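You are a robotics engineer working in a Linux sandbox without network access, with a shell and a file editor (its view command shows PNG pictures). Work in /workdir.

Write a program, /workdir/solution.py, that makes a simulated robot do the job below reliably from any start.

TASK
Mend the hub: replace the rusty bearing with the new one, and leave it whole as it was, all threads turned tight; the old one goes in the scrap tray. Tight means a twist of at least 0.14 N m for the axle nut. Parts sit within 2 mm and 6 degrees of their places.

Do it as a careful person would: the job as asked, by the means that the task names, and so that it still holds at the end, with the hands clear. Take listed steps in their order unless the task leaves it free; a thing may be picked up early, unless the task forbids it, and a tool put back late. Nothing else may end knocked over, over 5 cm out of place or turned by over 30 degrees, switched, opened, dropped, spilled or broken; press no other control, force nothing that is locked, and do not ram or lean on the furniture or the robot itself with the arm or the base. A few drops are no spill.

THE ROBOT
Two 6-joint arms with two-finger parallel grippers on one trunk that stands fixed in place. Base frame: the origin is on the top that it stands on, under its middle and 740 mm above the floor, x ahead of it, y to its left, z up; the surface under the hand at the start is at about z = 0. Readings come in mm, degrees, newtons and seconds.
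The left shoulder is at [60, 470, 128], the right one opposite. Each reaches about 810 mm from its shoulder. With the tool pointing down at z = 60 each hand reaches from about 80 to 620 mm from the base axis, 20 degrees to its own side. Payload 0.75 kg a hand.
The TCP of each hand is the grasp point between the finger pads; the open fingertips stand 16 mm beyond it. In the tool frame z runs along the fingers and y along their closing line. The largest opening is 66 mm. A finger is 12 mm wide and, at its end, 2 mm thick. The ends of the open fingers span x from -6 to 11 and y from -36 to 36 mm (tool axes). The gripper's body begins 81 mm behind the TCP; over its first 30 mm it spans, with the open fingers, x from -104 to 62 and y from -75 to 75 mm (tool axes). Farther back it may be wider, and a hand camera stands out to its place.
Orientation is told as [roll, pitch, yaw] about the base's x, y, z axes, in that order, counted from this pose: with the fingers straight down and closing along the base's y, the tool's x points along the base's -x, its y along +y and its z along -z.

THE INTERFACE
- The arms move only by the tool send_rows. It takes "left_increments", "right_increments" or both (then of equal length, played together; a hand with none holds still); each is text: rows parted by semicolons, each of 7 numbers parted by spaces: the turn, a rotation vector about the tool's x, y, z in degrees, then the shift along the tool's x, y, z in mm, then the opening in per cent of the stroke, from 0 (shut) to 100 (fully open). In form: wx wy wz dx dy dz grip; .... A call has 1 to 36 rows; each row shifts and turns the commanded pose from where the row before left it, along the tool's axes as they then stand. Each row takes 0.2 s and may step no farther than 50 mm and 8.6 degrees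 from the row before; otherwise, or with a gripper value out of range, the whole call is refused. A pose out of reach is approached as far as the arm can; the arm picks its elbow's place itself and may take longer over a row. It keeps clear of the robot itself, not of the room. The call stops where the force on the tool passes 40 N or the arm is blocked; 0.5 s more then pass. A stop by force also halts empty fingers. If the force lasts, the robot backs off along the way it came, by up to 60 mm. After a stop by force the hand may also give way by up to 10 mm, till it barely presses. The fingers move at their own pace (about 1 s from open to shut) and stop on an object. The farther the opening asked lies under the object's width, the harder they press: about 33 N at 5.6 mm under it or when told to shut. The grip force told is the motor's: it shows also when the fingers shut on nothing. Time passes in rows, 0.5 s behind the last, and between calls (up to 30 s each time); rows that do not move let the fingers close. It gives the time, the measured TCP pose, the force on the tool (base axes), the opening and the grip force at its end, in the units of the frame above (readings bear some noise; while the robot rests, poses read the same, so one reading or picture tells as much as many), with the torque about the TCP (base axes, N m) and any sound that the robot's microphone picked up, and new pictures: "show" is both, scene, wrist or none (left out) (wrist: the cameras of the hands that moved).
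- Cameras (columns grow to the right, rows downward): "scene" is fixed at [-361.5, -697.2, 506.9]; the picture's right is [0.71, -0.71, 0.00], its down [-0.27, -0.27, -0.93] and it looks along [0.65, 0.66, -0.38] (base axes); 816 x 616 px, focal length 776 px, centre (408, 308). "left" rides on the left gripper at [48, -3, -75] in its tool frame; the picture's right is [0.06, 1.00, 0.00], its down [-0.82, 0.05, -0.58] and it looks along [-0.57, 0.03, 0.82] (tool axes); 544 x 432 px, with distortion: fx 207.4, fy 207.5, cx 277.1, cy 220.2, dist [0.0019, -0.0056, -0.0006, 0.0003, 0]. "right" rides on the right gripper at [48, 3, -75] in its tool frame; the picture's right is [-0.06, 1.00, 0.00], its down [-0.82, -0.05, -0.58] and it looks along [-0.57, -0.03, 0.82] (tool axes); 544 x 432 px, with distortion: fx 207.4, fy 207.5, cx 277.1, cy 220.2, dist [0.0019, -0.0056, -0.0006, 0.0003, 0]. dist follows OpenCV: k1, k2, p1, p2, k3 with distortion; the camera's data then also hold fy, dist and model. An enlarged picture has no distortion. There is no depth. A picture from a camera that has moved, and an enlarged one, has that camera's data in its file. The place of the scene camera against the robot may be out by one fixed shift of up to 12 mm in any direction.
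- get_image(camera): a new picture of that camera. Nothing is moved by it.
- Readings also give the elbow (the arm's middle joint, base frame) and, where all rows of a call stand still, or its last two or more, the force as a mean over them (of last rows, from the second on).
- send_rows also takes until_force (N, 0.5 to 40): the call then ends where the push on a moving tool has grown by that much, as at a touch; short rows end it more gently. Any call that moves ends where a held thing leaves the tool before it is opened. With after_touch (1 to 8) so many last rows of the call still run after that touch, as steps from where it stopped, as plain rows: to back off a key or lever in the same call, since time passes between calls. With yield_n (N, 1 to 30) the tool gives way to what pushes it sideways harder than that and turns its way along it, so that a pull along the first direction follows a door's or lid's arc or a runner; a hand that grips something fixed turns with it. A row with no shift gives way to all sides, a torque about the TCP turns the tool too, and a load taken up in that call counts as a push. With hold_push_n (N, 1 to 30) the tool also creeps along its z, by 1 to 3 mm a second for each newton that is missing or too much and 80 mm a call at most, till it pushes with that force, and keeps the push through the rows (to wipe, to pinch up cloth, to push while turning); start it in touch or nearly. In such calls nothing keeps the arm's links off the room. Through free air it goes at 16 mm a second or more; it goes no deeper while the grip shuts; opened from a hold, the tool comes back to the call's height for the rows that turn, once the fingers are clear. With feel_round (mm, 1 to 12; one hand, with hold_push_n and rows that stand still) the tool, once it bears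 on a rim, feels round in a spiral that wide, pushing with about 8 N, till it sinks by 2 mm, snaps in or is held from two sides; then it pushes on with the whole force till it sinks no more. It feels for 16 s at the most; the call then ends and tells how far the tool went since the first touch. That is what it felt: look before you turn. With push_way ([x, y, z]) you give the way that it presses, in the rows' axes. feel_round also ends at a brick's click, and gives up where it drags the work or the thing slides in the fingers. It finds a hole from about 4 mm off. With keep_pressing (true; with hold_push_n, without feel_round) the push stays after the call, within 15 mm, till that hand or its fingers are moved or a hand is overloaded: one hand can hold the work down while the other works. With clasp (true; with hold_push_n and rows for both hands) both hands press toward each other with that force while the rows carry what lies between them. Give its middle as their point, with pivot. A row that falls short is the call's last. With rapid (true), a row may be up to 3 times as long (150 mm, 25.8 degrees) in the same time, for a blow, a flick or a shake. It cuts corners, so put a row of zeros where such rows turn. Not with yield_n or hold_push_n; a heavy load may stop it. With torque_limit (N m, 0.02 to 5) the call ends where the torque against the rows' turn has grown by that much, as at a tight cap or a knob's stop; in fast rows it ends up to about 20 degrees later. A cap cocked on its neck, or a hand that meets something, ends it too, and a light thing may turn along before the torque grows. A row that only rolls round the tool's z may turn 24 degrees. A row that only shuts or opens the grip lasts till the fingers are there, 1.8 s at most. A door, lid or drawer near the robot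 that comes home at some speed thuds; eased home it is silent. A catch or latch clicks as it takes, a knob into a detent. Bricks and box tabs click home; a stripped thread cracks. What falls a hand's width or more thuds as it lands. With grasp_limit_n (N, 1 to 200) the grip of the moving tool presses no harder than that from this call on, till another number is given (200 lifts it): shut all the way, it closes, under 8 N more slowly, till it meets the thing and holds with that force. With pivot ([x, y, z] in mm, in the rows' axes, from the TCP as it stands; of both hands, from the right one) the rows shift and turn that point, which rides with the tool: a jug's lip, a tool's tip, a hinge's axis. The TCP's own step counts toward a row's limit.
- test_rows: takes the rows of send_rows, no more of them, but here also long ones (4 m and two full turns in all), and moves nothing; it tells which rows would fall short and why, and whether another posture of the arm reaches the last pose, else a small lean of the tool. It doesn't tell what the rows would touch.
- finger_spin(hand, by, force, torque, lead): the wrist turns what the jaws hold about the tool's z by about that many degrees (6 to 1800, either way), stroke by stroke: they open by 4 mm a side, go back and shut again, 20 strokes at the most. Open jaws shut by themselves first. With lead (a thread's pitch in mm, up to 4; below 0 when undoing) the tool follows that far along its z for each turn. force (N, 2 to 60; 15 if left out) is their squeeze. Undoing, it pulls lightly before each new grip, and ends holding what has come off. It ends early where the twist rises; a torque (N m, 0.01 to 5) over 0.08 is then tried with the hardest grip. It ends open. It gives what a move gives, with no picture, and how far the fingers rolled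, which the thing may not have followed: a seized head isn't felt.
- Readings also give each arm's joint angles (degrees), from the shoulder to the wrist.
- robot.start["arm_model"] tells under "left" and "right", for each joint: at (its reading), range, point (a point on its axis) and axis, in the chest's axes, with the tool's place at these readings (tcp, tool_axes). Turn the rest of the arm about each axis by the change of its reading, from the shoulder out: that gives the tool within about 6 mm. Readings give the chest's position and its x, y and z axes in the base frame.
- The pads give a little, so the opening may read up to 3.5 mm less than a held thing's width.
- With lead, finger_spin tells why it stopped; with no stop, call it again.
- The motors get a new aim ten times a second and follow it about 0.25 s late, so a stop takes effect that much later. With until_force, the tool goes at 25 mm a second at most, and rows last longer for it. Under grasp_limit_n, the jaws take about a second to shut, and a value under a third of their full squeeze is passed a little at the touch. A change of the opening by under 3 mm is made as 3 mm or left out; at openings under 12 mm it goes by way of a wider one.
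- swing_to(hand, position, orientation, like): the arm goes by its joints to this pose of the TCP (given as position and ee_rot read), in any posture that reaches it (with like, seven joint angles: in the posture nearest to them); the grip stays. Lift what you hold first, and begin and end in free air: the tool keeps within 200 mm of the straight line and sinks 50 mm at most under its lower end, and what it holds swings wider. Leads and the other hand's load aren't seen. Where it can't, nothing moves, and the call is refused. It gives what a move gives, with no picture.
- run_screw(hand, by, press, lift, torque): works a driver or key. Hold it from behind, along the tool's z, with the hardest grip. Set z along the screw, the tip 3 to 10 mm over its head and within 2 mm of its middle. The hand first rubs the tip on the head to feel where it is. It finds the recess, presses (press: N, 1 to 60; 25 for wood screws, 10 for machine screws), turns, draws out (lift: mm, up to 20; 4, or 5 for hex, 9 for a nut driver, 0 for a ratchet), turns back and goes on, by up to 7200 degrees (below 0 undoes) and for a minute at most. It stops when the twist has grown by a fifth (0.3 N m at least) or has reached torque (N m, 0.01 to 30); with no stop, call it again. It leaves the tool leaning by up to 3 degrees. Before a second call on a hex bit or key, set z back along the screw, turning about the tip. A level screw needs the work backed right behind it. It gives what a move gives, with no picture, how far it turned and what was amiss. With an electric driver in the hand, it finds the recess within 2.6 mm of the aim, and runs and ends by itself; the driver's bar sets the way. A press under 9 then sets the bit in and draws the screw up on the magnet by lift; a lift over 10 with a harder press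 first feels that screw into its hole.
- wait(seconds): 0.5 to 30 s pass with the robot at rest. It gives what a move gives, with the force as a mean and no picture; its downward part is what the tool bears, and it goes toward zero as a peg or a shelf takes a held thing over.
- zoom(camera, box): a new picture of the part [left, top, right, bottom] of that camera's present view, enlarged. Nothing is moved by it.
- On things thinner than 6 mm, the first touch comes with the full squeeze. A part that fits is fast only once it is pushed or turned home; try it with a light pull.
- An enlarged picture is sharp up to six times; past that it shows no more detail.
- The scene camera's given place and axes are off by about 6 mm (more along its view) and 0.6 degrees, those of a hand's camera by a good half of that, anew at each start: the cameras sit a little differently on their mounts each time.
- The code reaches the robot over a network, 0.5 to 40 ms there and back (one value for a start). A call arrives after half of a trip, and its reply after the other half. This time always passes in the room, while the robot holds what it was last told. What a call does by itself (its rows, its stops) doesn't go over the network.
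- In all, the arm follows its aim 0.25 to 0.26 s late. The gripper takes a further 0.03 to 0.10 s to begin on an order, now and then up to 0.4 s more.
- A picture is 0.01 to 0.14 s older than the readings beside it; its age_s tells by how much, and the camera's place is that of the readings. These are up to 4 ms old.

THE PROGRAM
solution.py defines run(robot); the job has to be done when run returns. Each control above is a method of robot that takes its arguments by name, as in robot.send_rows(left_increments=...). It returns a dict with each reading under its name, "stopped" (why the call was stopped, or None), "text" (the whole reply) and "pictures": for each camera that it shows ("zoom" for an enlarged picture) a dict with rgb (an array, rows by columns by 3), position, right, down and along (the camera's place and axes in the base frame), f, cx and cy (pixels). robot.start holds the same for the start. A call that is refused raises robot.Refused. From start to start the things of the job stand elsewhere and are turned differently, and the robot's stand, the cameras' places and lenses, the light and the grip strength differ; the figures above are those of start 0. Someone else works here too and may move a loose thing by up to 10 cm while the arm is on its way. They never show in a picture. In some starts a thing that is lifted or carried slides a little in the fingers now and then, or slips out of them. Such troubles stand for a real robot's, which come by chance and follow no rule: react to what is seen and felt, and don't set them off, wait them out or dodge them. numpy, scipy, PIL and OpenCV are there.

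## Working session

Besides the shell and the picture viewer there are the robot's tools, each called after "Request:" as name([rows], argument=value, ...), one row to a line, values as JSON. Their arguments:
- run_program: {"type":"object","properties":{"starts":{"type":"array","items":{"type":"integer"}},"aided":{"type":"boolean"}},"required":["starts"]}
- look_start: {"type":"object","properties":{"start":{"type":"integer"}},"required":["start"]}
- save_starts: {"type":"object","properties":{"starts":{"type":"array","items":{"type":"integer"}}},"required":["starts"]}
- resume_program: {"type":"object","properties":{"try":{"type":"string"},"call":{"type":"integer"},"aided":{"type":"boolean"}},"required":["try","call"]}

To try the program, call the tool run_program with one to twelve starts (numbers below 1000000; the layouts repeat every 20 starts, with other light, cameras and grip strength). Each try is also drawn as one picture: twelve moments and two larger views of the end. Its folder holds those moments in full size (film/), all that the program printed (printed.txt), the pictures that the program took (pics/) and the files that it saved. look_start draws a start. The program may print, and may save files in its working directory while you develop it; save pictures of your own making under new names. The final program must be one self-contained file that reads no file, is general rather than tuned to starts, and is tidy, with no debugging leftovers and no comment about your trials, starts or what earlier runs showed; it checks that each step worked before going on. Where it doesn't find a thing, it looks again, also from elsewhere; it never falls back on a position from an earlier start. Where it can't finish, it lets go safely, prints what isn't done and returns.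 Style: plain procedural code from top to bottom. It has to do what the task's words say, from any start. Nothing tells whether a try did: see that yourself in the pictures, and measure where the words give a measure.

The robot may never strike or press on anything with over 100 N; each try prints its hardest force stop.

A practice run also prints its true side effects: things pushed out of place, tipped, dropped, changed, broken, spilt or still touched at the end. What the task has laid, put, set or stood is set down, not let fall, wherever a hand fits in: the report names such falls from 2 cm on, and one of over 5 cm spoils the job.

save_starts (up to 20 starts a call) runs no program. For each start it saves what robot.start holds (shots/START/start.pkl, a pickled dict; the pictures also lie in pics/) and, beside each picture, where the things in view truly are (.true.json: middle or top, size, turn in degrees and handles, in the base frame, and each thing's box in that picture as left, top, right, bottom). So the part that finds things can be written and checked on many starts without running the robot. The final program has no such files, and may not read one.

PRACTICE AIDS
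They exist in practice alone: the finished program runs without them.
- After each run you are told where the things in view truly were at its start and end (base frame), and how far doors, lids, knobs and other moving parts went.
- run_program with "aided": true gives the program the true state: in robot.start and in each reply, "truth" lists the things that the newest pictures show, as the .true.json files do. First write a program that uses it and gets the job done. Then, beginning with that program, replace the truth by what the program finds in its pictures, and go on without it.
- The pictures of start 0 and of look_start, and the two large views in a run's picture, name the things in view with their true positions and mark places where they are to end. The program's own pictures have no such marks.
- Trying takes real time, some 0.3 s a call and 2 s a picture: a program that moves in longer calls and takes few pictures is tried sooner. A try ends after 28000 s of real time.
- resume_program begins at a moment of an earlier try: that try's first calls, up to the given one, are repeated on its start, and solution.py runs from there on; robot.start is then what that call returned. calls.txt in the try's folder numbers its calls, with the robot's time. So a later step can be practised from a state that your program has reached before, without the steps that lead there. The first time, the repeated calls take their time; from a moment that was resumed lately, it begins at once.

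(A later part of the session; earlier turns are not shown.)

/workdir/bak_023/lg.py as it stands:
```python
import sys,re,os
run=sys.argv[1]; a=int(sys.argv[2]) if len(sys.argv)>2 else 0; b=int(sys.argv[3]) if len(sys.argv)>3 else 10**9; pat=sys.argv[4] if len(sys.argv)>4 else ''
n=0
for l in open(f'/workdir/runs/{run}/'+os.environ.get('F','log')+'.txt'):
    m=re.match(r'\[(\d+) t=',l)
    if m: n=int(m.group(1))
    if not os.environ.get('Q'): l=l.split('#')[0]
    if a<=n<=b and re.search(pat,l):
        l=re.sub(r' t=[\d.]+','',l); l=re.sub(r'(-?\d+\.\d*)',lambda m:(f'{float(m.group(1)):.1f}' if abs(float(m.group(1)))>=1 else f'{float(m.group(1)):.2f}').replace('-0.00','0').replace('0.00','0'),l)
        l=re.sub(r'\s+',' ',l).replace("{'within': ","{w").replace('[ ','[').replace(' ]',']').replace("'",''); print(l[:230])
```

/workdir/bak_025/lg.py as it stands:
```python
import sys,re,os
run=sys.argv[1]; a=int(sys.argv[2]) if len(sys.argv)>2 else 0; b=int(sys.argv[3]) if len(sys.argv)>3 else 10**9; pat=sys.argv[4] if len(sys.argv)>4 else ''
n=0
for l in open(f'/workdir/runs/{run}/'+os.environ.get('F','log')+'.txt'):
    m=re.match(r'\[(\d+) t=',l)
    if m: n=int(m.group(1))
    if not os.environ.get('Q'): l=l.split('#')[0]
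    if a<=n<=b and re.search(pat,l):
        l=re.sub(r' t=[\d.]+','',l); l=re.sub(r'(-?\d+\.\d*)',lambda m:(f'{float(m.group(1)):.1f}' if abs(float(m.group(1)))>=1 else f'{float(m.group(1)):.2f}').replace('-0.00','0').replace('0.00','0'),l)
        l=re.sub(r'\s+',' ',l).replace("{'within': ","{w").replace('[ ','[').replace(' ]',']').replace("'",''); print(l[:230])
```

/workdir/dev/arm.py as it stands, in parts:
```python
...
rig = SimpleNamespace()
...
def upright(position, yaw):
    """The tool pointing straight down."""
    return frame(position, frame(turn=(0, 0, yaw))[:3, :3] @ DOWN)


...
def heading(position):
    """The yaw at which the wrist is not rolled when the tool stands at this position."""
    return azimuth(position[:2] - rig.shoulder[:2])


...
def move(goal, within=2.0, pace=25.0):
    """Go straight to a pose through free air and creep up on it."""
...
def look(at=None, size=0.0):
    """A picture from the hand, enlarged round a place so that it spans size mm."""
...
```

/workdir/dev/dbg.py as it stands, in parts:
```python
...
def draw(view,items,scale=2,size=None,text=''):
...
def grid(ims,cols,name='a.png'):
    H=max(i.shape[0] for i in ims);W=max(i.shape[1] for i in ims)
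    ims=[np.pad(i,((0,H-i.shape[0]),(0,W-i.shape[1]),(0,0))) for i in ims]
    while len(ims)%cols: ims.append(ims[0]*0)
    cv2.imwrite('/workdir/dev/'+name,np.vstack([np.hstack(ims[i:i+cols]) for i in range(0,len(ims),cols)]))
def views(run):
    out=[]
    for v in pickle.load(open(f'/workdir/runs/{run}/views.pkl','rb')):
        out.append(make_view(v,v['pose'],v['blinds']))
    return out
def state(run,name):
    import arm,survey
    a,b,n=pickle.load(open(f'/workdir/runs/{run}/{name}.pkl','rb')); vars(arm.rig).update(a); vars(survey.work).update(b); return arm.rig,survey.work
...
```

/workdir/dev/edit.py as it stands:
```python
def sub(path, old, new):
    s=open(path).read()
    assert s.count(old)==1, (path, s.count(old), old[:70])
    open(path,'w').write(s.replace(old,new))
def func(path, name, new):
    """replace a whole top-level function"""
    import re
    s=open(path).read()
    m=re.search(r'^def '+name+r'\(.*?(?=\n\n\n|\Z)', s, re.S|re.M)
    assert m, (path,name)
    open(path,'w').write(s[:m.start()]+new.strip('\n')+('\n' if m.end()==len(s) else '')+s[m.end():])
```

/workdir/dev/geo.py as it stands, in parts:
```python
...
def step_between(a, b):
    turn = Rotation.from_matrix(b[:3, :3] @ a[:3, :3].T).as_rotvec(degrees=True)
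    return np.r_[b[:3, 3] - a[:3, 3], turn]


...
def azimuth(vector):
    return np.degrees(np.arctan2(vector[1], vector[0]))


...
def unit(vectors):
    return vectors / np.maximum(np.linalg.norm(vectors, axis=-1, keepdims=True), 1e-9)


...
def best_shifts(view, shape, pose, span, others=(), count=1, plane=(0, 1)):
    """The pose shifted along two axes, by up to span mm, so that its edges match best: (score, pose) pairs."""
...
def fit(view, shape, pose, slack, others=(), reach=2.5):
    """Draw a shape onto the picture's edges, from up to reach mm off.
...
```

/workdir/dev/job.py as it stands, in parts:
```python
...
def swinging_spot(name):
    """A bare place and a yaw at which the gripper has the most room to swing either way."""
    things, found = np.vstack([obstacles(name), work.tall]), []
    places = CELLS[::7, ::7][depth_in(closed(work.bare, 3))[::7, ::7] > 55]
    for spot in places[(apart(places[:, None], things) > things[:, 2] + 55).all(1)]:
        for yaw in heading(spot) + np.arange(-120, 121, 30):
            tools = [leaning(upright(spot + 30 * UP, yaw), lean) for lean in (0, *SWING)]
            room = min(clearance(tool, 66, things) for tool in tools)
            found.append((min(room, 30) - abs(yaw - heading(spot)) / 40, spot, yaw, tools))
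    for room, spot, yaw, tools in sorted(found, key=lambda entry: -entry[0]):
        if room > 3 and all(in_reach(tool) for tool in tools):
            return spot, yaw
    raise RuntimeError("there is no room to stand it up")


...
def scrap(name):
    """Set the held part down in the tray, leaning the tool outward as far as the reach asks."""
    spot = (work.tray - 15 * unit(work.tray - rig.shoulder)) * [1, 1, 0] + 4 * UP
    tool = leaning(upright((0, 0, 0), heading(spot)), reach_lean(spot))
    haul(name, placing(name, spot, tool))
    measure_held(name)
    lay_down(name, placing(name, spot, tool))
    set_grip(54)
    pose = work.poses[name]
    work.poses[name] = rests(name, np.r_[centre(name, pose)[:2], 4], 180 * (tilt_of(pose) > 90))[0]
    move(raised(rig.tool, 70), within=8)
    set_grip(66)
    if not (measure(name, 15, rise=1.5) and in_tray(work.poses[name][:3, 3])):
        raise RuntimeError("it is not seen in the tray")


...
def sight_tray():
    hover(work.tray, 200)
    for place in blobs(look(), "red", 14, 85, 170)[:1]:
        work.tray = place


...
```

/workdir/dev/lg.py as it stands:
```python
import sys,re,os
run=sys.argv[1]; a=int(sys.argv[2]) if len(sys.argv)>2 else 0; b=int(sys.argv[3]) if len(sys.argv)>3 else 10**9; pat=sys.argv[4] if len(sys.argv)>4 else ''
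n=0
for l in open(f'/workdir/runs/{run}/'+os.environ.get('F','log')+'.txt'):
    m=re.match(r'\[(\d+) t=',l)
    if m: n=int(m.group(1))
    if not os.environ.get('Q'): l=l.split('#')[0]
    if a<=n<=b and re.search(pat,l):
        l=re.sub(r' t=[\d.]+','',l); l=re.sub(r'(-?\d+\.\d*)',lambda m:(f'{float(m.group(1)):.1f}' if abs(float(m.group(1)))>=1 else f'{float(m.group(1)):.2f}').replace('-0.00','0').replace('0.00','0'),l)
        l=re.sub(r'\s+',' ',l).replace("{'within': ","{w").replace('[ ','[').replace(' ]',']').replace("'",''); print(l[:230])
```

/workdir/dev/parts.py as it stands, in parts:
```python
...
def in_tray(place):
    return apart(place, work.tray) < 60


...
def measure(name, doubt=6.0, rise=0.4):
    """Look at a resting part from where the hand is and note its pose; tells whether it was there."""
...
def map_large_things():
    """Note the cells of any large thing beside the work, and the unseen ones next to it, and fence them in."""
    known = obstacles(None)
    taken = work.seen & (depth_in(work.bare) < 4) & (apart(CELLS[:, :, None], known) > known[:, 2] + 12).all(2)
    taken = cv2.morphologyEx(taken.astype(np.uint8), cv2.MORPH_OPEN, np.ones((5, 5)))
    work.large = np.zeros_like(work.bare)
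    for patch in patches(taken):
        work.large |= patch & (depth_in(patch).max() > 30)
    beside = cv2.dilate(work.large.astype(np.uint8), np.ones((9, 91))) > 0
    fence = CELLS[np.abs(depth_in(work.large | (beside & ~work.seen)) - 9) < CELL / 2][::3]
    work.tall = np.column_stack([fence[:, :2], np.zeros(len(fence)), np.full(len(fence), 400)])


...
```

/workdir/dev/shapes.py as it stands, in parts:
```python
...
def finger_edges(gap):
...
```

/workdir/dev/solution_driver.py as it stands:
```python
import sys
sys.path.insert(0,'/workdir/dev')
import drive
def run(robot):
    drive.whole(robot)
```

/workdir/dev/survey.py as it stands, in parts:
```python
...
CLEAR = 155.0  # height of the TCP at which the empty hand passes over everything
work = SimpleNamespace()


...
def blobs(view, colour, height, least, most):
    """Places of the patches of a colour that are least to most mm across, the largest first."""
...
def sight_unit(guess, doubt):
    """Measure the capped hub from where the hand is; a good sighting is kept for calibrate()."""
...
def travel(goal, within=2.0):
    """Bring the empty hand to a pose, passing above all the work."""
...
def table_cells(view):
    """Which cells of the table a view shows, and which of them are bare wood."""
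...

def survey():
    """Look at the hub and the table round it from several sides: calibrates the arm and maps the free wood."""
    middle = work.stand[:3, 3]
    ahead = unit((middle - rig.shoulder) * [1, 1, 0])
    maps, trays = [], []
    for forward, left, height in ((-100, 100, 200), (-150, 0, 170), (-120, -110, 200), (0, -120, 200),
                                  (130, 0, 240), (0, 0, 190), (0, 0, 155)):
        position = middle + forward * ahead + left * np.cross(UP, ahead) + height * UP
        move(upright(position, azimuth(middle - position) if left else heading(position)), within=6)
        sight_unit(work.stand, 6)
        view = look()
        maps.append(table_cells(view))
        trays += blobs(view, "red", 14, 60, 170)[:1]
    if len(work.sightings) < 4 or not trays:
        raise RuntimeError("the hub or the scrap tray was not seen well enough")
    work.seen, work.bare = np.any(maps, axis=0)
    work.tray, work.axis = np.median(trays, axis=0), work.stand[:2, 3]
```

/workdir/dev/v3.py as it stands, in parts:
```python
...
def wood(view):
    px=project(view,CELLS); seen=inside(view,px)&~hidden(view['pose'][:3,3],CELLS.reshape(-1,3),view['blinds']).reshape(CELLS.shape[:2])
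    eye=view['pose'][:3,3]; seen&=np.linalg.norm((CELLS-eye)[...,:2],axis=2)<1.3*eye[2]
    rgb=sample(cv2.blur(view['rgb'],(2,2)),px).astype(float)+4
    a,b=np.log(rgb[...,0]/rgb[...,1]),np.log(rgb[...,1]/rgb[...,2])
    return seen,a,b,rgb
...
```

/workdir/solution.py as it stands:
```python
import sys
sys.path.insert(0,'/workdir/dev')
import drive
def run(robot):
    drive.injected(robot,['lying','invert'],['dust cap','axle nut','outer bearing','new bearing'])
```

View /workdir/dev/a.png

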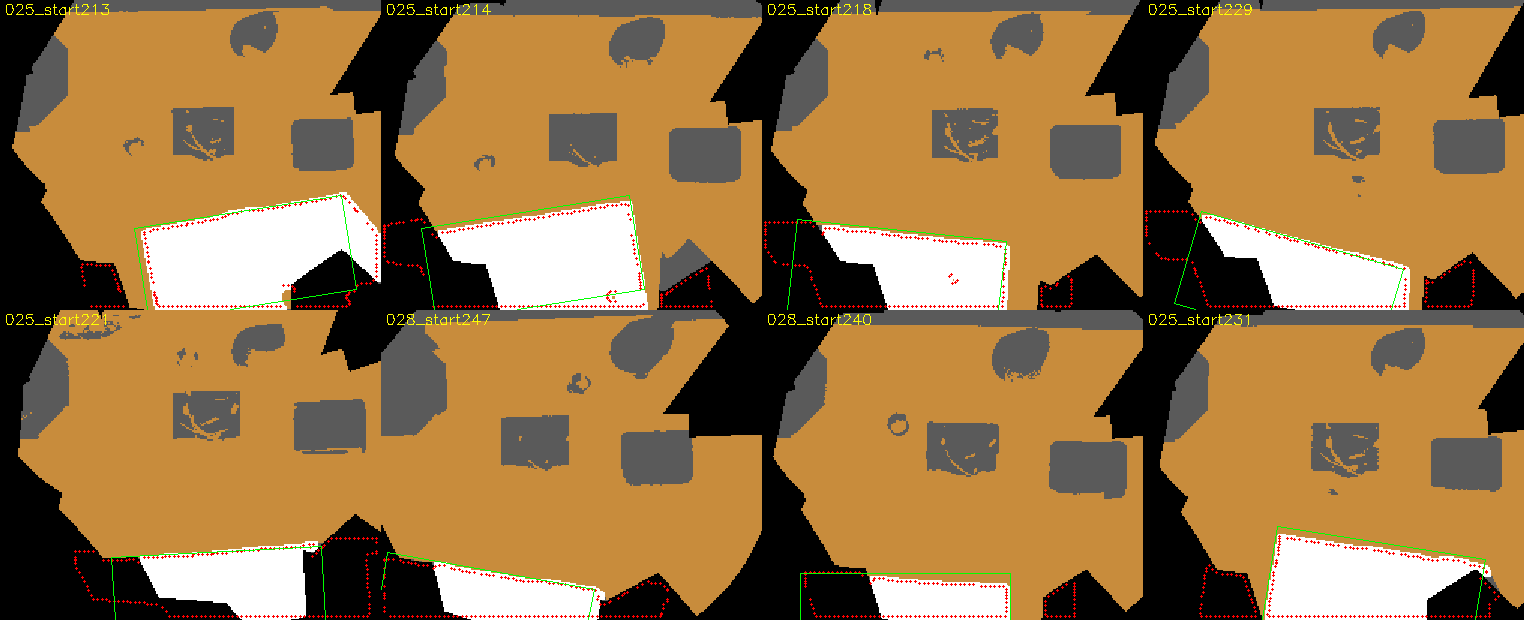

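View /workdir/start0/pics/000_scene.png

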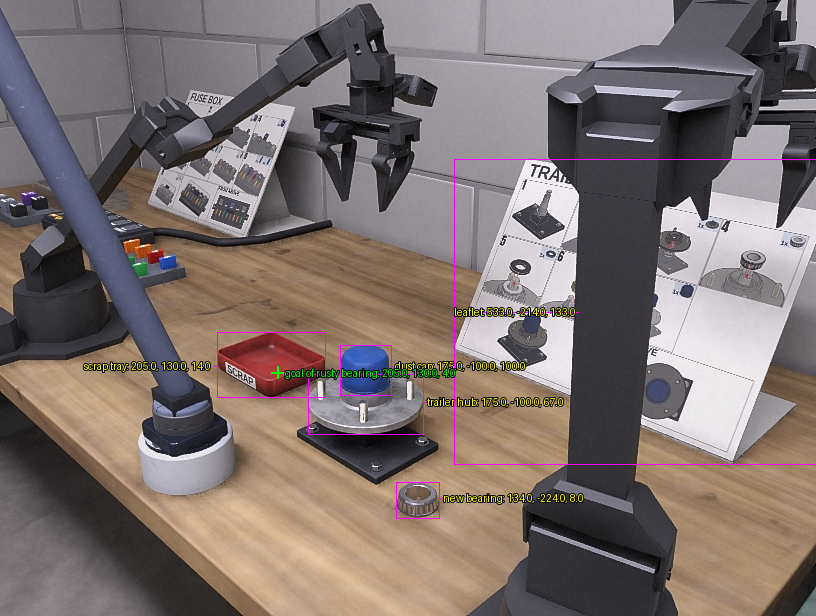

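```bash
cd /workdir/dev && python - <<'E'
from edit import *
sub('parts.py','np.ones((9, 91))','np.ones((31, 91))')
func('survey.py','hover','''
def handy(position):
    """The nearest position at the same height that the upright tool reaches with ease."""
    outward = position[:2] - rig.shoulder[:2]
    distance = np.clip(np.linalg.norm(outward), 170, 585 - 0.42 * position[2])
    return np.r_[rig.shoulder[:2] + distance * unit(outward), position[2]]


def hover(place, height):
    """Stand the tool over a place, or as near as is easy to reach, with the wrist not rolled."""
    position = handy(np.r_[place[:2], height])
    travel(upright(position, heading(position)), within=6)
''')
func('survey.py','survey','''
def survey():
    """Look at the hub and the table round it from several sides: calibrates the arm and maps the free wood."""
    middle = work.stand[:3, 3]
    ahead = unit((middle - rig.shoulder) * [1, 1, 0])
    maps, trays = [], []
    for shift in (0, 30, -30):
        for forward, left, height in VIEWPOINTS:
            position = handy(middle + (forward + shift) * ahead + (left + shift) * np.cross(UP, ahead) + height * UP)
            try:
                move(upright(position, azimuth(middle - position) if left else heading(position)), within=6)
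            except RuntimeError as mishap:
                print(f"While looking round the hub: {mishap}")
                continue
            sight_unit(work.stand, 6)
            view = look()
            maps.append(table_cells(view))
            trays += blobs(view, "red", 14, 60, 170)[:1]
        if len(work.sightings) >= 4 and trays:
            work.seen, work.bare = np.any(maps, axis=0)
            work.tray, work.axis = np.median(trays, axis=0), work.stand[:2, 3]
            return
    raise RuntimeError("the hub or the scrap tray was not seen well enough")
''')
sub('survey.py','''work = SimpleNamespace()
''','''# Where the hub is looked at from: farther out from the shoulder, to the left of that line, and how high.
VIEWPOINTS = [(-100, 100, 200), (-150, 0, 170), (-120, -110, 200), (0, -120, 200), (130, 0, 240), (0, 0, 190),
              (0, 0, 155)]
work = SimpleNamespace()
''')
sub('job.py','min(room, 30) - abs(yaw','min(room, 40) - abs(yaw')
sub('job.py','''    if not (measure(name, 15, rise=1.5) and in_tray(work.poses[name][:3, 3])):
''','''    seen = measure(name, 15, rise=1.5)
    sight_tray()
    if not (seen and in_tray(work.poses[name][:3, 3])):
''')
E
cat > build.py <<'E'
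import re
out=[]
for n in ('geo','shapes','arm','survey','parts','job'):
    s=open(f'/workdir/dev/{n}.py').read()
    s=re.sub(r'^from (geo|shapes|arm|survey|parts) import \*\n','',s,flags=re.M).strip('\n')
    out.append(s)
open('/workdir/solution.py','w').write('\n\n\n'.join(out)+'\n')
E
cp solution_driver.py ../solution.py; python -c "import job"
```

```text
(no output)
```

Request:
run_program(starts=[246,303,304,305,307,308,309,311,312,314,317,318], aided=true)

```text
start 246: the program ran to its end; ended at 1064 s after 897 calls; force stops 0; side effects: none; picture: runs/029_start246/film.png
truly, at the start (base frame, mm): new bearing middle [69.0, -329.0, 8.0], turned 136.0 degrees; trailer hub middle [175.0, -100.0, 67.0], turned -90.0 degrees; dust cap middle [175.0, -100.0, 100.0], turned -90.0 degrees; scrap tray top [205.0, 130.0, 4.0], turned -90.0 degrees; fuse holder middle [270.0, 645.0, 10.0], turned -90.0 degrees; leaflet middle [540.0, -258.0, 133.0], turned -69.0 degrees
truly, at the end (base frame, mm): trailer hub middle [176.0, -99.0, 67.0], turned -91.0 degrees; dust cap middle [176.0, -99.0, 100.0], turned 73.0 degrees; rusty bearing middle [203.0, 112.0, 12.0], turned -65.0 degrees; scrap tray top [205.0, 130.0, 4.0], turned -90.0 degrees; scrap tray middle [205.0, 130.0, 14.0], turned -90.0 degrees; fuse holder middle [270.0, 645.0, 10.0], turned -90.0 degrees; leaflet middle [540.0, -258.0, 133.0], turned -69.0 degrees
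[405] rusty bearing: it slipped out of the fingers /rusty 175 -100 50 t1 y-68
[501] new bearing: it is not seen in the fingers /new b 77 -330 8 t0 y139
[546] new bearing: it had to be gripped anew /new b 305 -273 8 t0 y18
[897] The hub is mended. /dust  176 -99 100 t0 y73

start 303: the program ran to its end; ended at 942 s after 799 calls; force stops 0; side effects: none; picture: runs/029_start303/film.png
truly, at the start (base frame, mm): new bearing middle [62.0, -310.0, 8.0], turned 178.0 degrees; trailer hub middle [175.0, -200.0, 67.0], turned -90.0 degrees; dust cap middle [175.0, -200.0, 100.0], turned -90.0 degrees; scrap tray top [205.0, 30.0, 4.0], turned -90.0 degrees; fuse holder middle [270.0, 545.0, 10.0], turned -90.0 degrees; leaflet middle [510.0, -119.0, 133.0], turned -89.0 degrees; leaflet middle [624.0, 780.0, 133.0], turned -90.0 degrees; pushrod middle [280.0, -740.0, 42.0], turned -90.0 degrees
truly, at the end (base frame, mm): trailer hub middle [176.0, -199.0, 67.0], turned -89.0 degrees; dust cap middle [176.0, -199.0, 100.0], turned -155.0 degrees; rusty bearing middle [203.0, 7.0, 12.0], turned -91.0 degrees; scrap tray top [205.0, 30.0, 4.0], turned -90.0 degrees; fuse holder middle [270.0, 545.0, 10.0], turned -90.0 degrees; scrap tray middle [205.0, 30.0, 14.0], turned -90.0 degrees; leaflet middle [510.0, -119.0, 133.0], turned -89.0 degrees; leaflet middle [624.0, 780.0, 133.0], turned -90.0 degrees
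[425] new bearing: it had to be gripped anew /new b 299 -153 8 t0 y-159
[799] The hub is mended. /dust  176 -199 100 t0 y-155

start 304: the program ran to its end; ended at 966 s after 827 calls; force stops 0; side effects: none; picture: runs/029_start304/film.png
truly, at the start (base frame, mm): new bearing middle [79.0, -324.0, 8.0], turned 51.0 degrees; trailer hub middle [175.0, -100.0, 67.0], turned -90.0 degrees; dust cap middle [175.0, -100.0, 100.0], turned -90.0 degrees; scrap tray top [205.0, 130.0, 4.0], turned -90.0 degrees; fuse holder middle [270.0, 645.0, 10.0], turned -90.0 degrees; pushrod middle [280.0, -640.0, 42.0], turned -90.0 degrees; leaflet middle [567.0, -127.0, 133.0], turned -92.0 degrees
truly, at the end (base frame, mm): trailer hub middle [175.0, -100.0, 67.0], turned -90.0 degrees; dust cap middle [175.0, -100.0, 100.0], turned 44.0 degrees; rusty bearing middle [204.0, 114.0, 12.0], turned -89.0 degrees; scrap tray top [205.0, 130.0, 4.0], turned -90.0 degrees; scrap tray middle [205.0, 130.0, 14.0], turned -90.0 degrees; fuse holder middle [270.0, 645.0, 10.0], turned -90.0 degrees; leaflet middle [567.0, -127.0, 133.0], turned -92.0 degrees
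[450] new bearing: it had to be gripped anew /new b 62 -245 8 t0 y-54
[827] The hub is mended. /dust  175 -100 100 t0 y44

start 305: the program ran to its end; ended at 608 s after 539 calls; force stops 0; side effects: none; picture: runs/029_start305/film.png
truly, at the start (base frame, mm): new bearing middle [222.0, -214.0, 8.0], turned -7.0 degrees; trailer hub middle [175.0, -100.0, 67.0], turned -90.0 degrees; dust cap middle [175.0, -100.0, 100.0], turned -90.0 degrees; scrap tray top [205.0, 130.0, 4.0], turned -90.0 degrees; leaflet middle [434.0, -36.0, 133.0], turned -100.0 degrees; scrap tray middle [205.0, 130.0, 14.0], turned -90.0 degrees; pushrod middle [280.0, -640.0, 42.0], turned -90.0 degrees; pushrod middle [280.0, -680.0, 42.0], turned -90.0 degrees; pushrod middle [280.0, -720.0, 42.0], turned -90.0 degrees; rocker arm middle [166.0, -670.0, 8.0], turned -90.0 degrees; pushrod holder middle [280.0, -740.0, 16.0], turned -90.0 degrees; pushrod middle [280.0, -760.0, 42.0], turned -90.0 degrees
truly, at the end (base frame, mm): new bearing middle [222.0, -214.0, 8.0], turned -7.0 degrees; trailer hub middle [175.0, -101.0, 67.0], turned -90.0 degrees; small bearing middle [175.0, -100.0, 87.0], turned -90.0 degrees; thrust washer middle [174.0, -100.0, 96.0], turned -90.0 degrees; axle nut middle [194.0, -292.0, 7.0], turned 83.0 degrees; dust cap middle [137.0, -241.0, 19.0], turned -92.0 degrees; scrap tray top [205.0, 130.0, 4.0], turned -90.0 degrees; leaflet middle [434.0, -36.0, 133.0], turned -100.0 degrees; scrap tray middle [205.0, 130.0, 14.0], turned -90.0 degrees; fuse holder middle [270.0, 645.0, 10.0], turned -90.0 degrees
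[50] While looking for the new bearing: the arm did not get through (out of reach) /new b 222 -214 8 t0 y-7
[75] new bearing: it cannot be found /new b 222 -214 8 t0 y-7
[156] axle nut: the fingers did not get hold of it /axle  175 -100 105 t0 y-90
[175] axle nut: the fingers did not get hold of it /axle  175 -100 105 t0 y-90
[198] axle nut: the fingers did not get hold of it /axle  175 -100 105 t0 y-90
[217] axle nut: the fingers did not get hold of it /axle  175 -100 105 t0 y-90
[229] axle nut: it is not where it was /axle  175 -100 105 t0 y-90
[249] axle nut: the fingers did not get hold of it /axle  175 -100 105 t0 y-90
[269] axle nut: the fingers did not get hold of it /axle  175 -100 105 t0 y-90
[290] axle nut: the fingers did not get hold of it /axle  175 -100 105 t0 y-90
[312] axle nut: the fingers did not get hold of it /axle  175 -100 105 t0 y-90
[330] axle nut: the fingers did not get hold of it /axle  175 -100 105 t0 y-90
[353] axle nut: the fingers did not get hold of it /axle  175 -100 105 t0 y-90
[375] axle nut: the fingers did not get hold of it /axle  175 -100 105 t0 y-90
[486] axle nut: it is not seen in the fingers /axle  194 -291 49 t3 y83
[535] axle nut: it cannot be found /axle  194 -292 7 t0 y83
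[539] Stopped: the axle nut would not go as it should. Not done: take off the axle nut, take off the washer, take off the outer bearing, take off the hub, take off the rusty bearing, put on the new bearing, put on the hub, put on the outer bearing, put on the washer, put on the axle nut, put on the dust cap. /axle  194 -292 7 t0 y83

start 307: the program ran to its end; ended at 946 s after 765 calls; force stops 0; side effects: none; picture: runs/029_start307/film.png
truly, at the start (base frame, mm): new bearing middle [67.0, -114.0, 8.0], turned -28.0 degrees; trailer hub middle [175.0, -200.0, 67.0], turned -90.0 degrees; dust cap middle [175.0, -200.0, 100.0], turned -90.0 degrees; scrap tray top [205.0, 30.0, 4.0], turned -90.0 degrees; fuse holder middle [270.0, 545.0, 10.0], turned -90.0 degrees; leaflet middle [527.0, -296.0, 133.0], turned -100.0 degrees
truly, at the end (base frame, mm): trailer hub middle [175.0, -200.0, 67.0], turned -91.0 degrees; dust cap middle [175.0, -200.0, 100.0], turned -45.0 degrees; rusty bearing middle [205.0, 8.0, 12.0], turned -76.0 degrees; scrap tray top [205.0, 30.0, 4.0], turned -90.0 degrees; scrap tray middle [205.0, 30.0, 14.0], turned -90.0 degrees; fuse holder middle [270.0, 545.0, 10.0], turned -90.0 degrees; leaflet middle [527.0, -296.0, 133.0], turned -100.0 degrees
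[765] The hub is mended. /dust  175 -200 100 t0 y-45

start 308: the program ran to its end; ended at 1208 s after 1061 calls; force stops 0; side effects: none; picture: runs/029_start308/film.png
truly, at the start (base frame, mm): new bearing middle [65.0, -155.0, 8.0], turned 58.0 degrees; trailer hub middle [175.0, -100.0, 67.0], turned -90.0 degrees; dust cap middle [175.0, -100.0, 100.0], turned -90.0 degrees; leaflet middle [459.0, -88.0, 133.0], turned -73.0 degrees; fuse holder middle [270.0, 645.0, 10.0], turned -90.0 degrees
truly, at the end (base frame, mm): trailer hub middle [175.0, -99.0, 67.0], turned -91.0 degrees; dust cap middle [175.0, -99.0, 100.0], turned -29.0 degrees; rusty bearing middle [206.0, 114.0, 12.0], turned -88.0 degrees; scrap tray top [205.0, 130.0, 4.0], turned -90.0 degrees; leaflet middle [459.0, -88.0, 133.0], turned -73.0 degrees; scrap tray middle [205.0, 130.0, 14.0], turned -90.0 degrees; fuse holder middle [270.0, 645.0, 10.0], turned -90.0 degrees
[225] washer: it slipped out of the fingers /thrus 112 -162 8 t162 y-152
[249] washer: it slipped out of the fingers /thrus 112 -162 8 t162 y-152
[296] washer: it does not stand where it was put /thrus 112 -162 8 t162 y-152
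[320] washer: something is in the way of the fingers /thrus 112 -162 8 t162 y-152
[360] washer: it cannot be found /thrus 112 -162 8 t162 y-152
[383] washer: something is in the way of the fingers /thrus 112 -162 8 t162 y-152
[417] washer: it is not seen in the fingers /thrus 290 -264 37 t161 y81
[468] outer bearing: it is not where it was /small 61 -234 8 t0 y-44
[673] new bearing: it is not where it was /new b 65 -155 8 t0 y58
[763] hub: it slipped out of the fingers /trail 150 -275 20 t0 y-114
[1061] The hub is mended. /dust  175 -99 100 t0 y-29

start 309: the program ran to its end; ended at 976 s after 817 calls; force stops 0; side effects: none; picture: runs/029_start309/film.png
truly, at the start (base frame, mm): new bearing middle [287.0, -80.0, 8.0], turned -169.0 degrees; trailer hub middle [175.0, -100.0, 67.0], turned -90.0 degrees; dust cap middle [175.0, -100.0, 100.0], turned -90.0 degrees; scrap tray top [205.0, 130.0, 4.0], turned -90.0 degrees; leaflet middle [483.0, -208.0, 133.0], turned -106.0 degrees; scrap tray middle [205.0, 130.0, 14.0], turned -90.0 degrees
truly, at the end (base frame, mm): new bearing middle [175.0, -100.0, 50.0], turned -145.0 degrees; trailer hub middle [175.0, -99.0, 67.0], turned -90.0 degrees; dust cap middle [175.0, -99.0, 100.0], turned 132.0 degrees; rusty bearing middle [205.0, 113.0, 12.0], turned -89.0 degrees; scrap tray top [205.0, 130.0, 4.0], turned -90.0 degrees; scrap tray middle [205.0, 130.0, 14.0], turned -90.0 degrees; fuse holder middle [270.0, 645.0, 10.0], turned -90.0 degrees; leaflet middle [483.0, -208.0, 133.0], turned -106.0 degrees
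[374] rusty bearing: it slipped out of the fingers /rusty 175 -100 59 t5 y-91
[817] The hub is mended. /dust  175 -99 100 t0 y132

start 311: the program ran to its end; ended at 939 s after 776 calls; force stops 0; side effects: none; picture: runs/029_start311/film.png
truly, at the start (base frame, mm): new bearing middle [278.0, -122.0, 8.0], turned -124.0 degrees; trailer hub middle [175.0, -100.0, 67.0], turned -90.0 degrees; dust cap middle [175.0, -100.0, 100.0], turned -90.0 degrees; scrap tray top [205.0, 130.0, 4.0], turned -90.0 degrees; leaflet middle [470.0, -38.0, 133.0], turned -99.0 degrees; scrap tray middle [205.0, 130.0, 14.0], turned -90.0 degrees
truly, at the end (base frame, mm): new bearing middle [175.0, -100.0, 50.0], turned -91.0 degrees; trailer hub middle [175.0, -99.0, 67.0], turned -89.0 degrees; dust cap middle [175.0, -99.0, 100.0], turned 115.0 degrees; rusty bearing middle [205.0, 111.0, 12.0], turned -90.0 degrees; scrap tray top [205.0, 130.0, 4.0], turned -90.0 degrees; scrap tray middle [205.0, 130.0, 14.0], turned -90.0 degrees; leaflet middle [470.0, -38.0, 133.0], turned -99.0 degrees; fuse holder middle [270.0, 645.0, 10.0], turned -90.0 degrees
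[776] The hub is mended. /dust  175 -99 100 t0 y115

start 312: the program ran to its end; ended at 1024 s after 885 calls; force stops 0; side effects: none; picture: runs/029_start312/film.png
truly, at the start (base frame, mm): new bearing middle [-8.0, -349.0, 8.0], turned -22.0 degrees; trailer hub middle [175.0, -200.0, 67.0], turned -90.0 degrees; dust cap middle [175.0, -200.0, 100.0], turned -90.0 degrees; scrap tray top [205.0, 30.0, 4.0], turned -90.0 degrees; leaflet middle [517.0, -338.0, 133.0], turned -78.0 degrees; fuse holder middle [270.0, 545.0, 10.0], turned -90.0 degrees; pushrod middle [280.0, -740.0, 42.0], turned -90.0 degrees; pushrod middle [280.0, -780.0, 42.0], turned -90.0 degrees; leaflet middle [624.0, 780.0, 133.0], turned -90.0 degrees
truly, at the end (base frame, mm): trailer hub middle [175.0, -199.0, 67.0], turned -90.0 degrees; dust cap middle [175.0, -199.0, 100.0], turned -123.0 degrees; rusty bearing middle [205.0, 7.0, 12.0], turned -72.0 degrees; scrap tray top [205.0, 30.0, 4.0], turned -90.0 degrees; scrap tray middle [205.0, 30.0, 14.0], turned -90.0 degrees; fuse holder middle [270.0, 545.0, 10.0], turned -90.0 degrees; leaflet middle [517.0, -338.0, 133.0], turned -78.0 degrees; leaflet middle [624.0, 780.0, 133.0], turned -90.0 degrees
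[53] new bearing: it cannot be found /new b -8 -349 8 t0 y-22
[326] hub: it slipped out of the fingers /trail 177 -200 67 t0 y-90
[499] new bearing: it had to be gripped anew /new b 133 -80 8 t0 y-63
[513] new bearing: it is not where it was /new b 206 -87 8 t0 y-61
[885] The hub is mended. /dust  175 -199 100 t0 y-123

start 314: the program ran to its end; ended at 975 s after 793 calls; force stops 0; side effects: none; picture: runs/029_start314/film.png
truly, at the start (base frame, mm): new bearing middle [227.0, -293.0, 8.0], turned 6.0 degrees; trailer hub middle [175.0, -100.0, 67.0], turned -90.0 degrees; dust cap middle [175.0, -100.0, 100.0], turned -90.0 degrees; scrap tray top [205.0, 130.0, 4.0], turned -90.0 degrees; leaflet middle [428.0, -196.0, 133.0], turned -81.0 degrees; fuse holder middle [270.0, 645.0, 10.0], turned -90.0 degrees; pushrod middle [280.0, -640.0, 42.0], turned -90.0 degrees; pushrod middle [280.0, -680.0, 42.0], turned -90.0 degrees; pushrod middle [280.0, -720.0, 42.0], turned -90.0 degrees
truly, at the end (base frame, mm): trailer hub middle [175.0, -99.0, 67.0], turned -89.0 degrees; dust cap middle [175.0, -99.0, 100.0], turned -106.0 degrees; rusty bearing middle [207.0, 113.0, 12.0], turned -90.0 degrees; scrap tray top [205.0, 132.0, 4.0], turned -90.0 degrees; leaflet middle [428.0, -196.0, 133.0], turned -81.0 degrees; scrap tray middle [205.0, 132.0, 14.0], turned -90.0 degrees; fuse holder middle [270.0, 645.0, 10.0], turned -90.0 degrees
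[793] The hub is mended. /dust  175 -99 100 t0 y-106

start 317: the program ran to its end; ended at 955 s after 811 calls; force stops 0; side effects: none; picture: runs/029_start317/film.png
truly, at the start (base frame, mm): new bearing middle [131.0, -286.0, 8.0], turned 129.0 degrees; trailer hub middle [175.0, -100.0, 67.0], turned -90.0 degrees; dust cap middle [175.0, -100.0, 100.0], turned -90.0 degrees; scrap tray top [205.0, 130.0, 4.0], turned -90.0 degrees; pushrod middle [280.0, -640.0, 42.0], turned -90.0 degrees; fuse holder middle [270.0, 645.0, 10.0], turned -90.0 degrees; pushrod middle [280.0, -680.0, 42.0], turned -90.0 degrees; pushrod middle [280.0, -720.0, 42.0], turned -90.0 degrees; pushrod middle [280.0, -760.0, 42.0], turned -90.0 degrees; rocker arm middle [166.0, -670.0, 8.0], turned -90.0 degrees; pushrod holder middle [280.0, -740.0, 16.0], turned -90.0 degrees; rocker arm middle [166.0, -725.0, 8.0], turned -90.0 degrees
truly, at the end (base frame, mm): trailer hub middle [176.0, -99.0, 67.0], turned -90.0 degrees; dust cap middle [176.0, -99.0, 100.0], turned -146.0 degrees; rusty bearing middle [203.0, 110.0, 12.0], turned -89.0 degrees; scrap tray top [205.0, 130.0, 4.0], turned -90.0 degrees; leaflet middle [440.0, -48.0, 133.0], turned -104.0 degrees; scrap tray middle [205.0, 130.0, 14.0], turned -90.0 degrees; fuse holder middle [270.0, 645.0, 10.0], turned -90.0 degrees
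[548] outer bearing: it is not where it was /small 21 -229 8 t0 y-49
[811] The hub is mended. /dust  176 -99 100 t0 y-146

start 318: the program ran to its end; ended at 984 s after 817 calls; force stops 0; side effects: none; picture: runs/029_start318/film.png
truly, at the start (base frame, mm): new bearing middle [27.0, -159.0, 8.0], turned 94.0 degrees; trailer hub middle [175.0, -100.0, 67.0], turned -90.0 degrees; dust cap middle [175.0, -100.0, 100.0], turned -90.0 degrees; scrap tray top [205.0, 130.0, 4.0], turned -90.0 degrees; scrap tray middle [205.0, 130.0, 14.0], turned -90.0 degrees; leaflet middle [466.0, -230.0, 133.0], turned -96.0 degrees
truly, at the end (base frame, mm): trailer hub middle [175.0, -101.0, 67.0], turned -91.0 degrees; dust cap middle [175.0, -101.0, 100.0], turned -47.0 degrees; rusty bearing middle [201.0, 112.0, 12.0], turned -89.0 degrees; scrap tray top [205.0, 130.0, 4.0], turned -90.0 degrees; scrap tray middle [205.0, 130.0, 14.0], turned -90.0 degrees; fuse holder middle [270.0, 645.0, 10.0], turned -90.0 degrees; leaflet middle [466.0, -230.0, 133.0], turned -96.0 degrees
[817] The hub is mended. /dust  175 -101 100 t0 y-47
```

```bash
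cd /workdir/dev && python lg.py 029_start305 0 180 'sight_unit|measure_mount|PRINT|strangers|identify|measure |take_hold|set_grip|choose|RAISED|TEXT|STOPPED' | cut -c1-200 | head -90
```

```text
[3] measure_mount () -> 0.59 
[7] sight_unit ([172.3 -92.3 0 0 0 0], 20) -> 0.69 
[9] sight_unit ([166.6 -96.5 0 0 0 2.7], 6) -> 0.55 
[12] sight_unit ([168.3 -87.2 0 0 0 2.5], 6) -> 0.53 
[15] sight_unit ([168.9 -88.0 0 0 0 1.6], 6) -> 0.57 
[18] sight_unit ([171.1 -82.8 0 0 0 0.94], 6) -> 0.57 
[22] sight_unit ([170.2 -83.0 0 0 0 0.77], 6) -> 0.60 
[25] sight_unit ([169.8 -90.0 0 0 0 0.37], 6) -> 0.67 
[28] sight_unit ([169.8 -90.6 0 0 0 0.34], 6) -> 0.64 
[31] strangers . -> ([217.1 -201.6 0]) 
[35] measure (new bearing, 6) {rise: 1.0} -> False 
[35] identify (new bearing, [217.1 -201.6 0]) -> False 
[37] strangers . -> ([216.5 -204.0 0]) 
[39] strangers . -> ([219.5 -203.8 0], [301.2 -45.3 0], [319.1 5.8 0], [332.3 48.8 0]) 
[41] identify (new bearing, [301.2 -45.3 0]) -> False 
[43] identify (new bearing, [319.1 5.8 0]) -> False 
[45] strangers . -> ([-0.38 -208.2 0], [214.4 -204.1 0]) 
[47] identify (new bearing, [-0.38 -208.2 0]) -> False 
[49] strangers . -> ([-71.7 -63.7 0], [217.2 -198.1 0]) 
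[50] move ([-71.7 -63.7 155.0 0 0 -72.0], 6) RAISED the arm did not get through (out of reach) /new b 222 -214 8 t0 y-7 
[50] identify (new bearing, [-71.7 -63.7 0]) RAISED the arm did not get through (out of reach) /new b 222 -214 8 t0 y-7 
[50] PRINT While looking for the new bearing: the arm did not get through (out of reach) /new b 222 -214 8 t0 y-7 
[53] strangers . -> () 
[55] strangers . -> ([348.8 224.5 0]) 
[57] identify (new bearing, [348.8 224.5 0]) -> False 
[61] strangers . -> ([171.2 -187.8 0]) 
[65] measure (new bearing, 6) {rise: 1.0} -> False 
[65] identify (new bearing, [171.2 -187.8 0]) -> False 
[67] strangers . -> ([220.9 -204.5 0]) 
[69] strangers . -> ([305.0 94.2 0], [334.8 132.7 0]) 
[71] identify (new bearing, [305.0 94.2 0]) -> False 
[75] measure (new bearing, 6) {rise: 1.0} -> False 
[75] identify (new bearing, [334.8 132.7 0]) -> False 
[75] find (new bearing, [149.9 -260.9 0]) RAISED it cannot be found /new b 222 -214 8 t0 y-7 
[75] PRINT new bearing: it cannot be found /new b 222 -214 8 t0 y-7 
[77] set_grip (66) -> None | tool [273.2 2.3 152.6 0.49 0.79 175.6] gap 66.0 F [-5.8, -15.4, -2.9] 
[79] set_grip (66) -> None | tool [272.7 3.8 159.3 0.67 0.29 175.7] gap 66.0 F [-6.8, -13.8, -2.5] 
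[81] strangers . -> () 
[83] strangers . -> ([4.3 -204.0 0], [215.9 -201.7 0], [281.7 -170.3 0]) 
[85] identify (new bearing, [281.7 -170.3 0]) -> False 
[89] measure (new bearing, 6) {rise: 1.0} -> True 
[89] identify (new bearing, [215.9 -201.7 0]) -> True 
[91] choose_grip (dust cap) -> (75.3, 0, 66) 
[93] measure (dust cap, 8) -> True 
[102] measure (dust cap, 3) -> True 
[108] set_grip (0) -> None | tool [170.8 -86.8 103.3 0.15 -0.03 -105.1] gap 54.9 F [0.70, 1.2, 0.10] 
[108] take_hold (dust cap) -> None 
[115] TEXT [heard: pop] 
[137] set_grip (66) -> None | tool [134.8 -225.5 25.6 0.88 1.7 -106.8] gap 66.0 F [-2.3, -4.1, -1.6] 
[139] measure (dust cap, 10) -> True 
[142] choose_grip (axle nut) -> (60.3, 0, 66) 
[144] measure (axle nut, 8) -> True 
[150] measure (axle nut, 3) -> True 
[156] set_grip (0) -> None | tool [171.5 -90.0 116.5 0.26 -0.01 -119.7] gap 37.2 F [-0.80, -0.40, 0.40] 
[156] take_hold (axle nut) RAISED the fingers did not get hold of it /axle 175 -100 105 t0 y-90 
[156] grab (axle nut) RAISED the fingers did not get hold of it /axle 175 -100 105 t0 y-90 
[156] PRINT axle nut: the fingers did not get hold of it /axle 175 -100 105 t0 y-90 
[158] set_grip (49.2) -> None | tool [171.2 -89.9 116.4 0.40 0.03 -119.7] gap 49.3 F [-0.50, -0.80, -1.3] 
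[160] set_grip (66) -> None | tool [170.4 -89.3 154.7 0.57 -0.16 -119.6] gap 66.0 F [1.4, 4.7, -2.5] 
[164] choose_grip (axle nut) -> (60.5, 0, 66) 
[167] measure (axle nut, 8) -> True 
[173] measure (axle nut, 3) -> True 
[175] set_grip (0) -> None | tool [172.2 -88.6 117.7 -0.01 -0.32 -119.7] gap 37.2 F [-0.10, -2.2, 0.30] 
[175] take_hold (axle nut) RAISED the fingers did not get hold of it /axle 175 -100 105 t0 y-90 
[175] grab (axle nut) RAISED the fingers did not get hold of it /axle 175 -100 105 t0 y-90 
[175] PRINT axle nut: the fingers did not get hold of it /axle 175 -100 105 t0 y-90 
[177] set_grip (49.2) -> None | tool [172.3 -87.5 117.6 -0.06 -0.64 -119.7] gap 49.0 F [0.50, 0.90, -0.40] 
[179] set_grip (66) -> None | tool [172.7 -85.9 152.7 -0.03 -0.42 -119.7] gap 66.0 F [-1.0, -0.90, -4.9] 
```

```bash
cd /workdir/dev && grep -h "measure_mount" ../runs/02[3-9]_*/log.txt | awk '{print $NF}' | sort | tr '\n' ' '; cat > v18.py <<'E'
from dbg import *
from job import *
A=views('029_start305'); state('029_start305','s0')
v=dict(A[0],blinds=np.zeros((0,4,3))); shape={"faces": v["blinds"], "edges": finger_edges(66)}
ims=[]
for _,pose in best_shifts(v,shape,v['tool'],8,count=3):
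    p,s,n=fit(v,shape,pose,[4,4,4,.3,.3,.3],reach=4); print(s,n,step_between(v['tool'],p))
    ims.append(draw(v,[(shape,p)],1,text=f'{s:.2f}'))
ims=ims[:2]+[A[k]['rgb'][:,:,::-1] for k in (1,3)]
print(v['rgb'].shape)
grid(ims,2)
E
python v18.py
```

```text
0.59 0.96 0.99 0.99 1.00 1.00 1.00 1.00 1.00 1.00 1.00 1.00 1.00 1.00 1.00 1.00 1.00 1.00 1.00 1.00 1.00 1.00 1.00 1.00 1.00 1.00 1.00 1.00 1.00 1.00 1.00 1.00 1.00 1.00 1.00 1.00 1.00 1.00 1.00 1.00 1.00 1.00 1.00 1.00 1.00 1.00 0.5 70 [ 3.59  0.33 -0.4  -0.01 -0.19  0.09]
0.5915492957746479 71 [-0.52  3.51 -1.14  0.22  0.25 -0.41]
0.4189189189189189 74 [ 3.58  5.7  -5.01  0.04 -0.02  0.  ]
(435, 544, 3)
```

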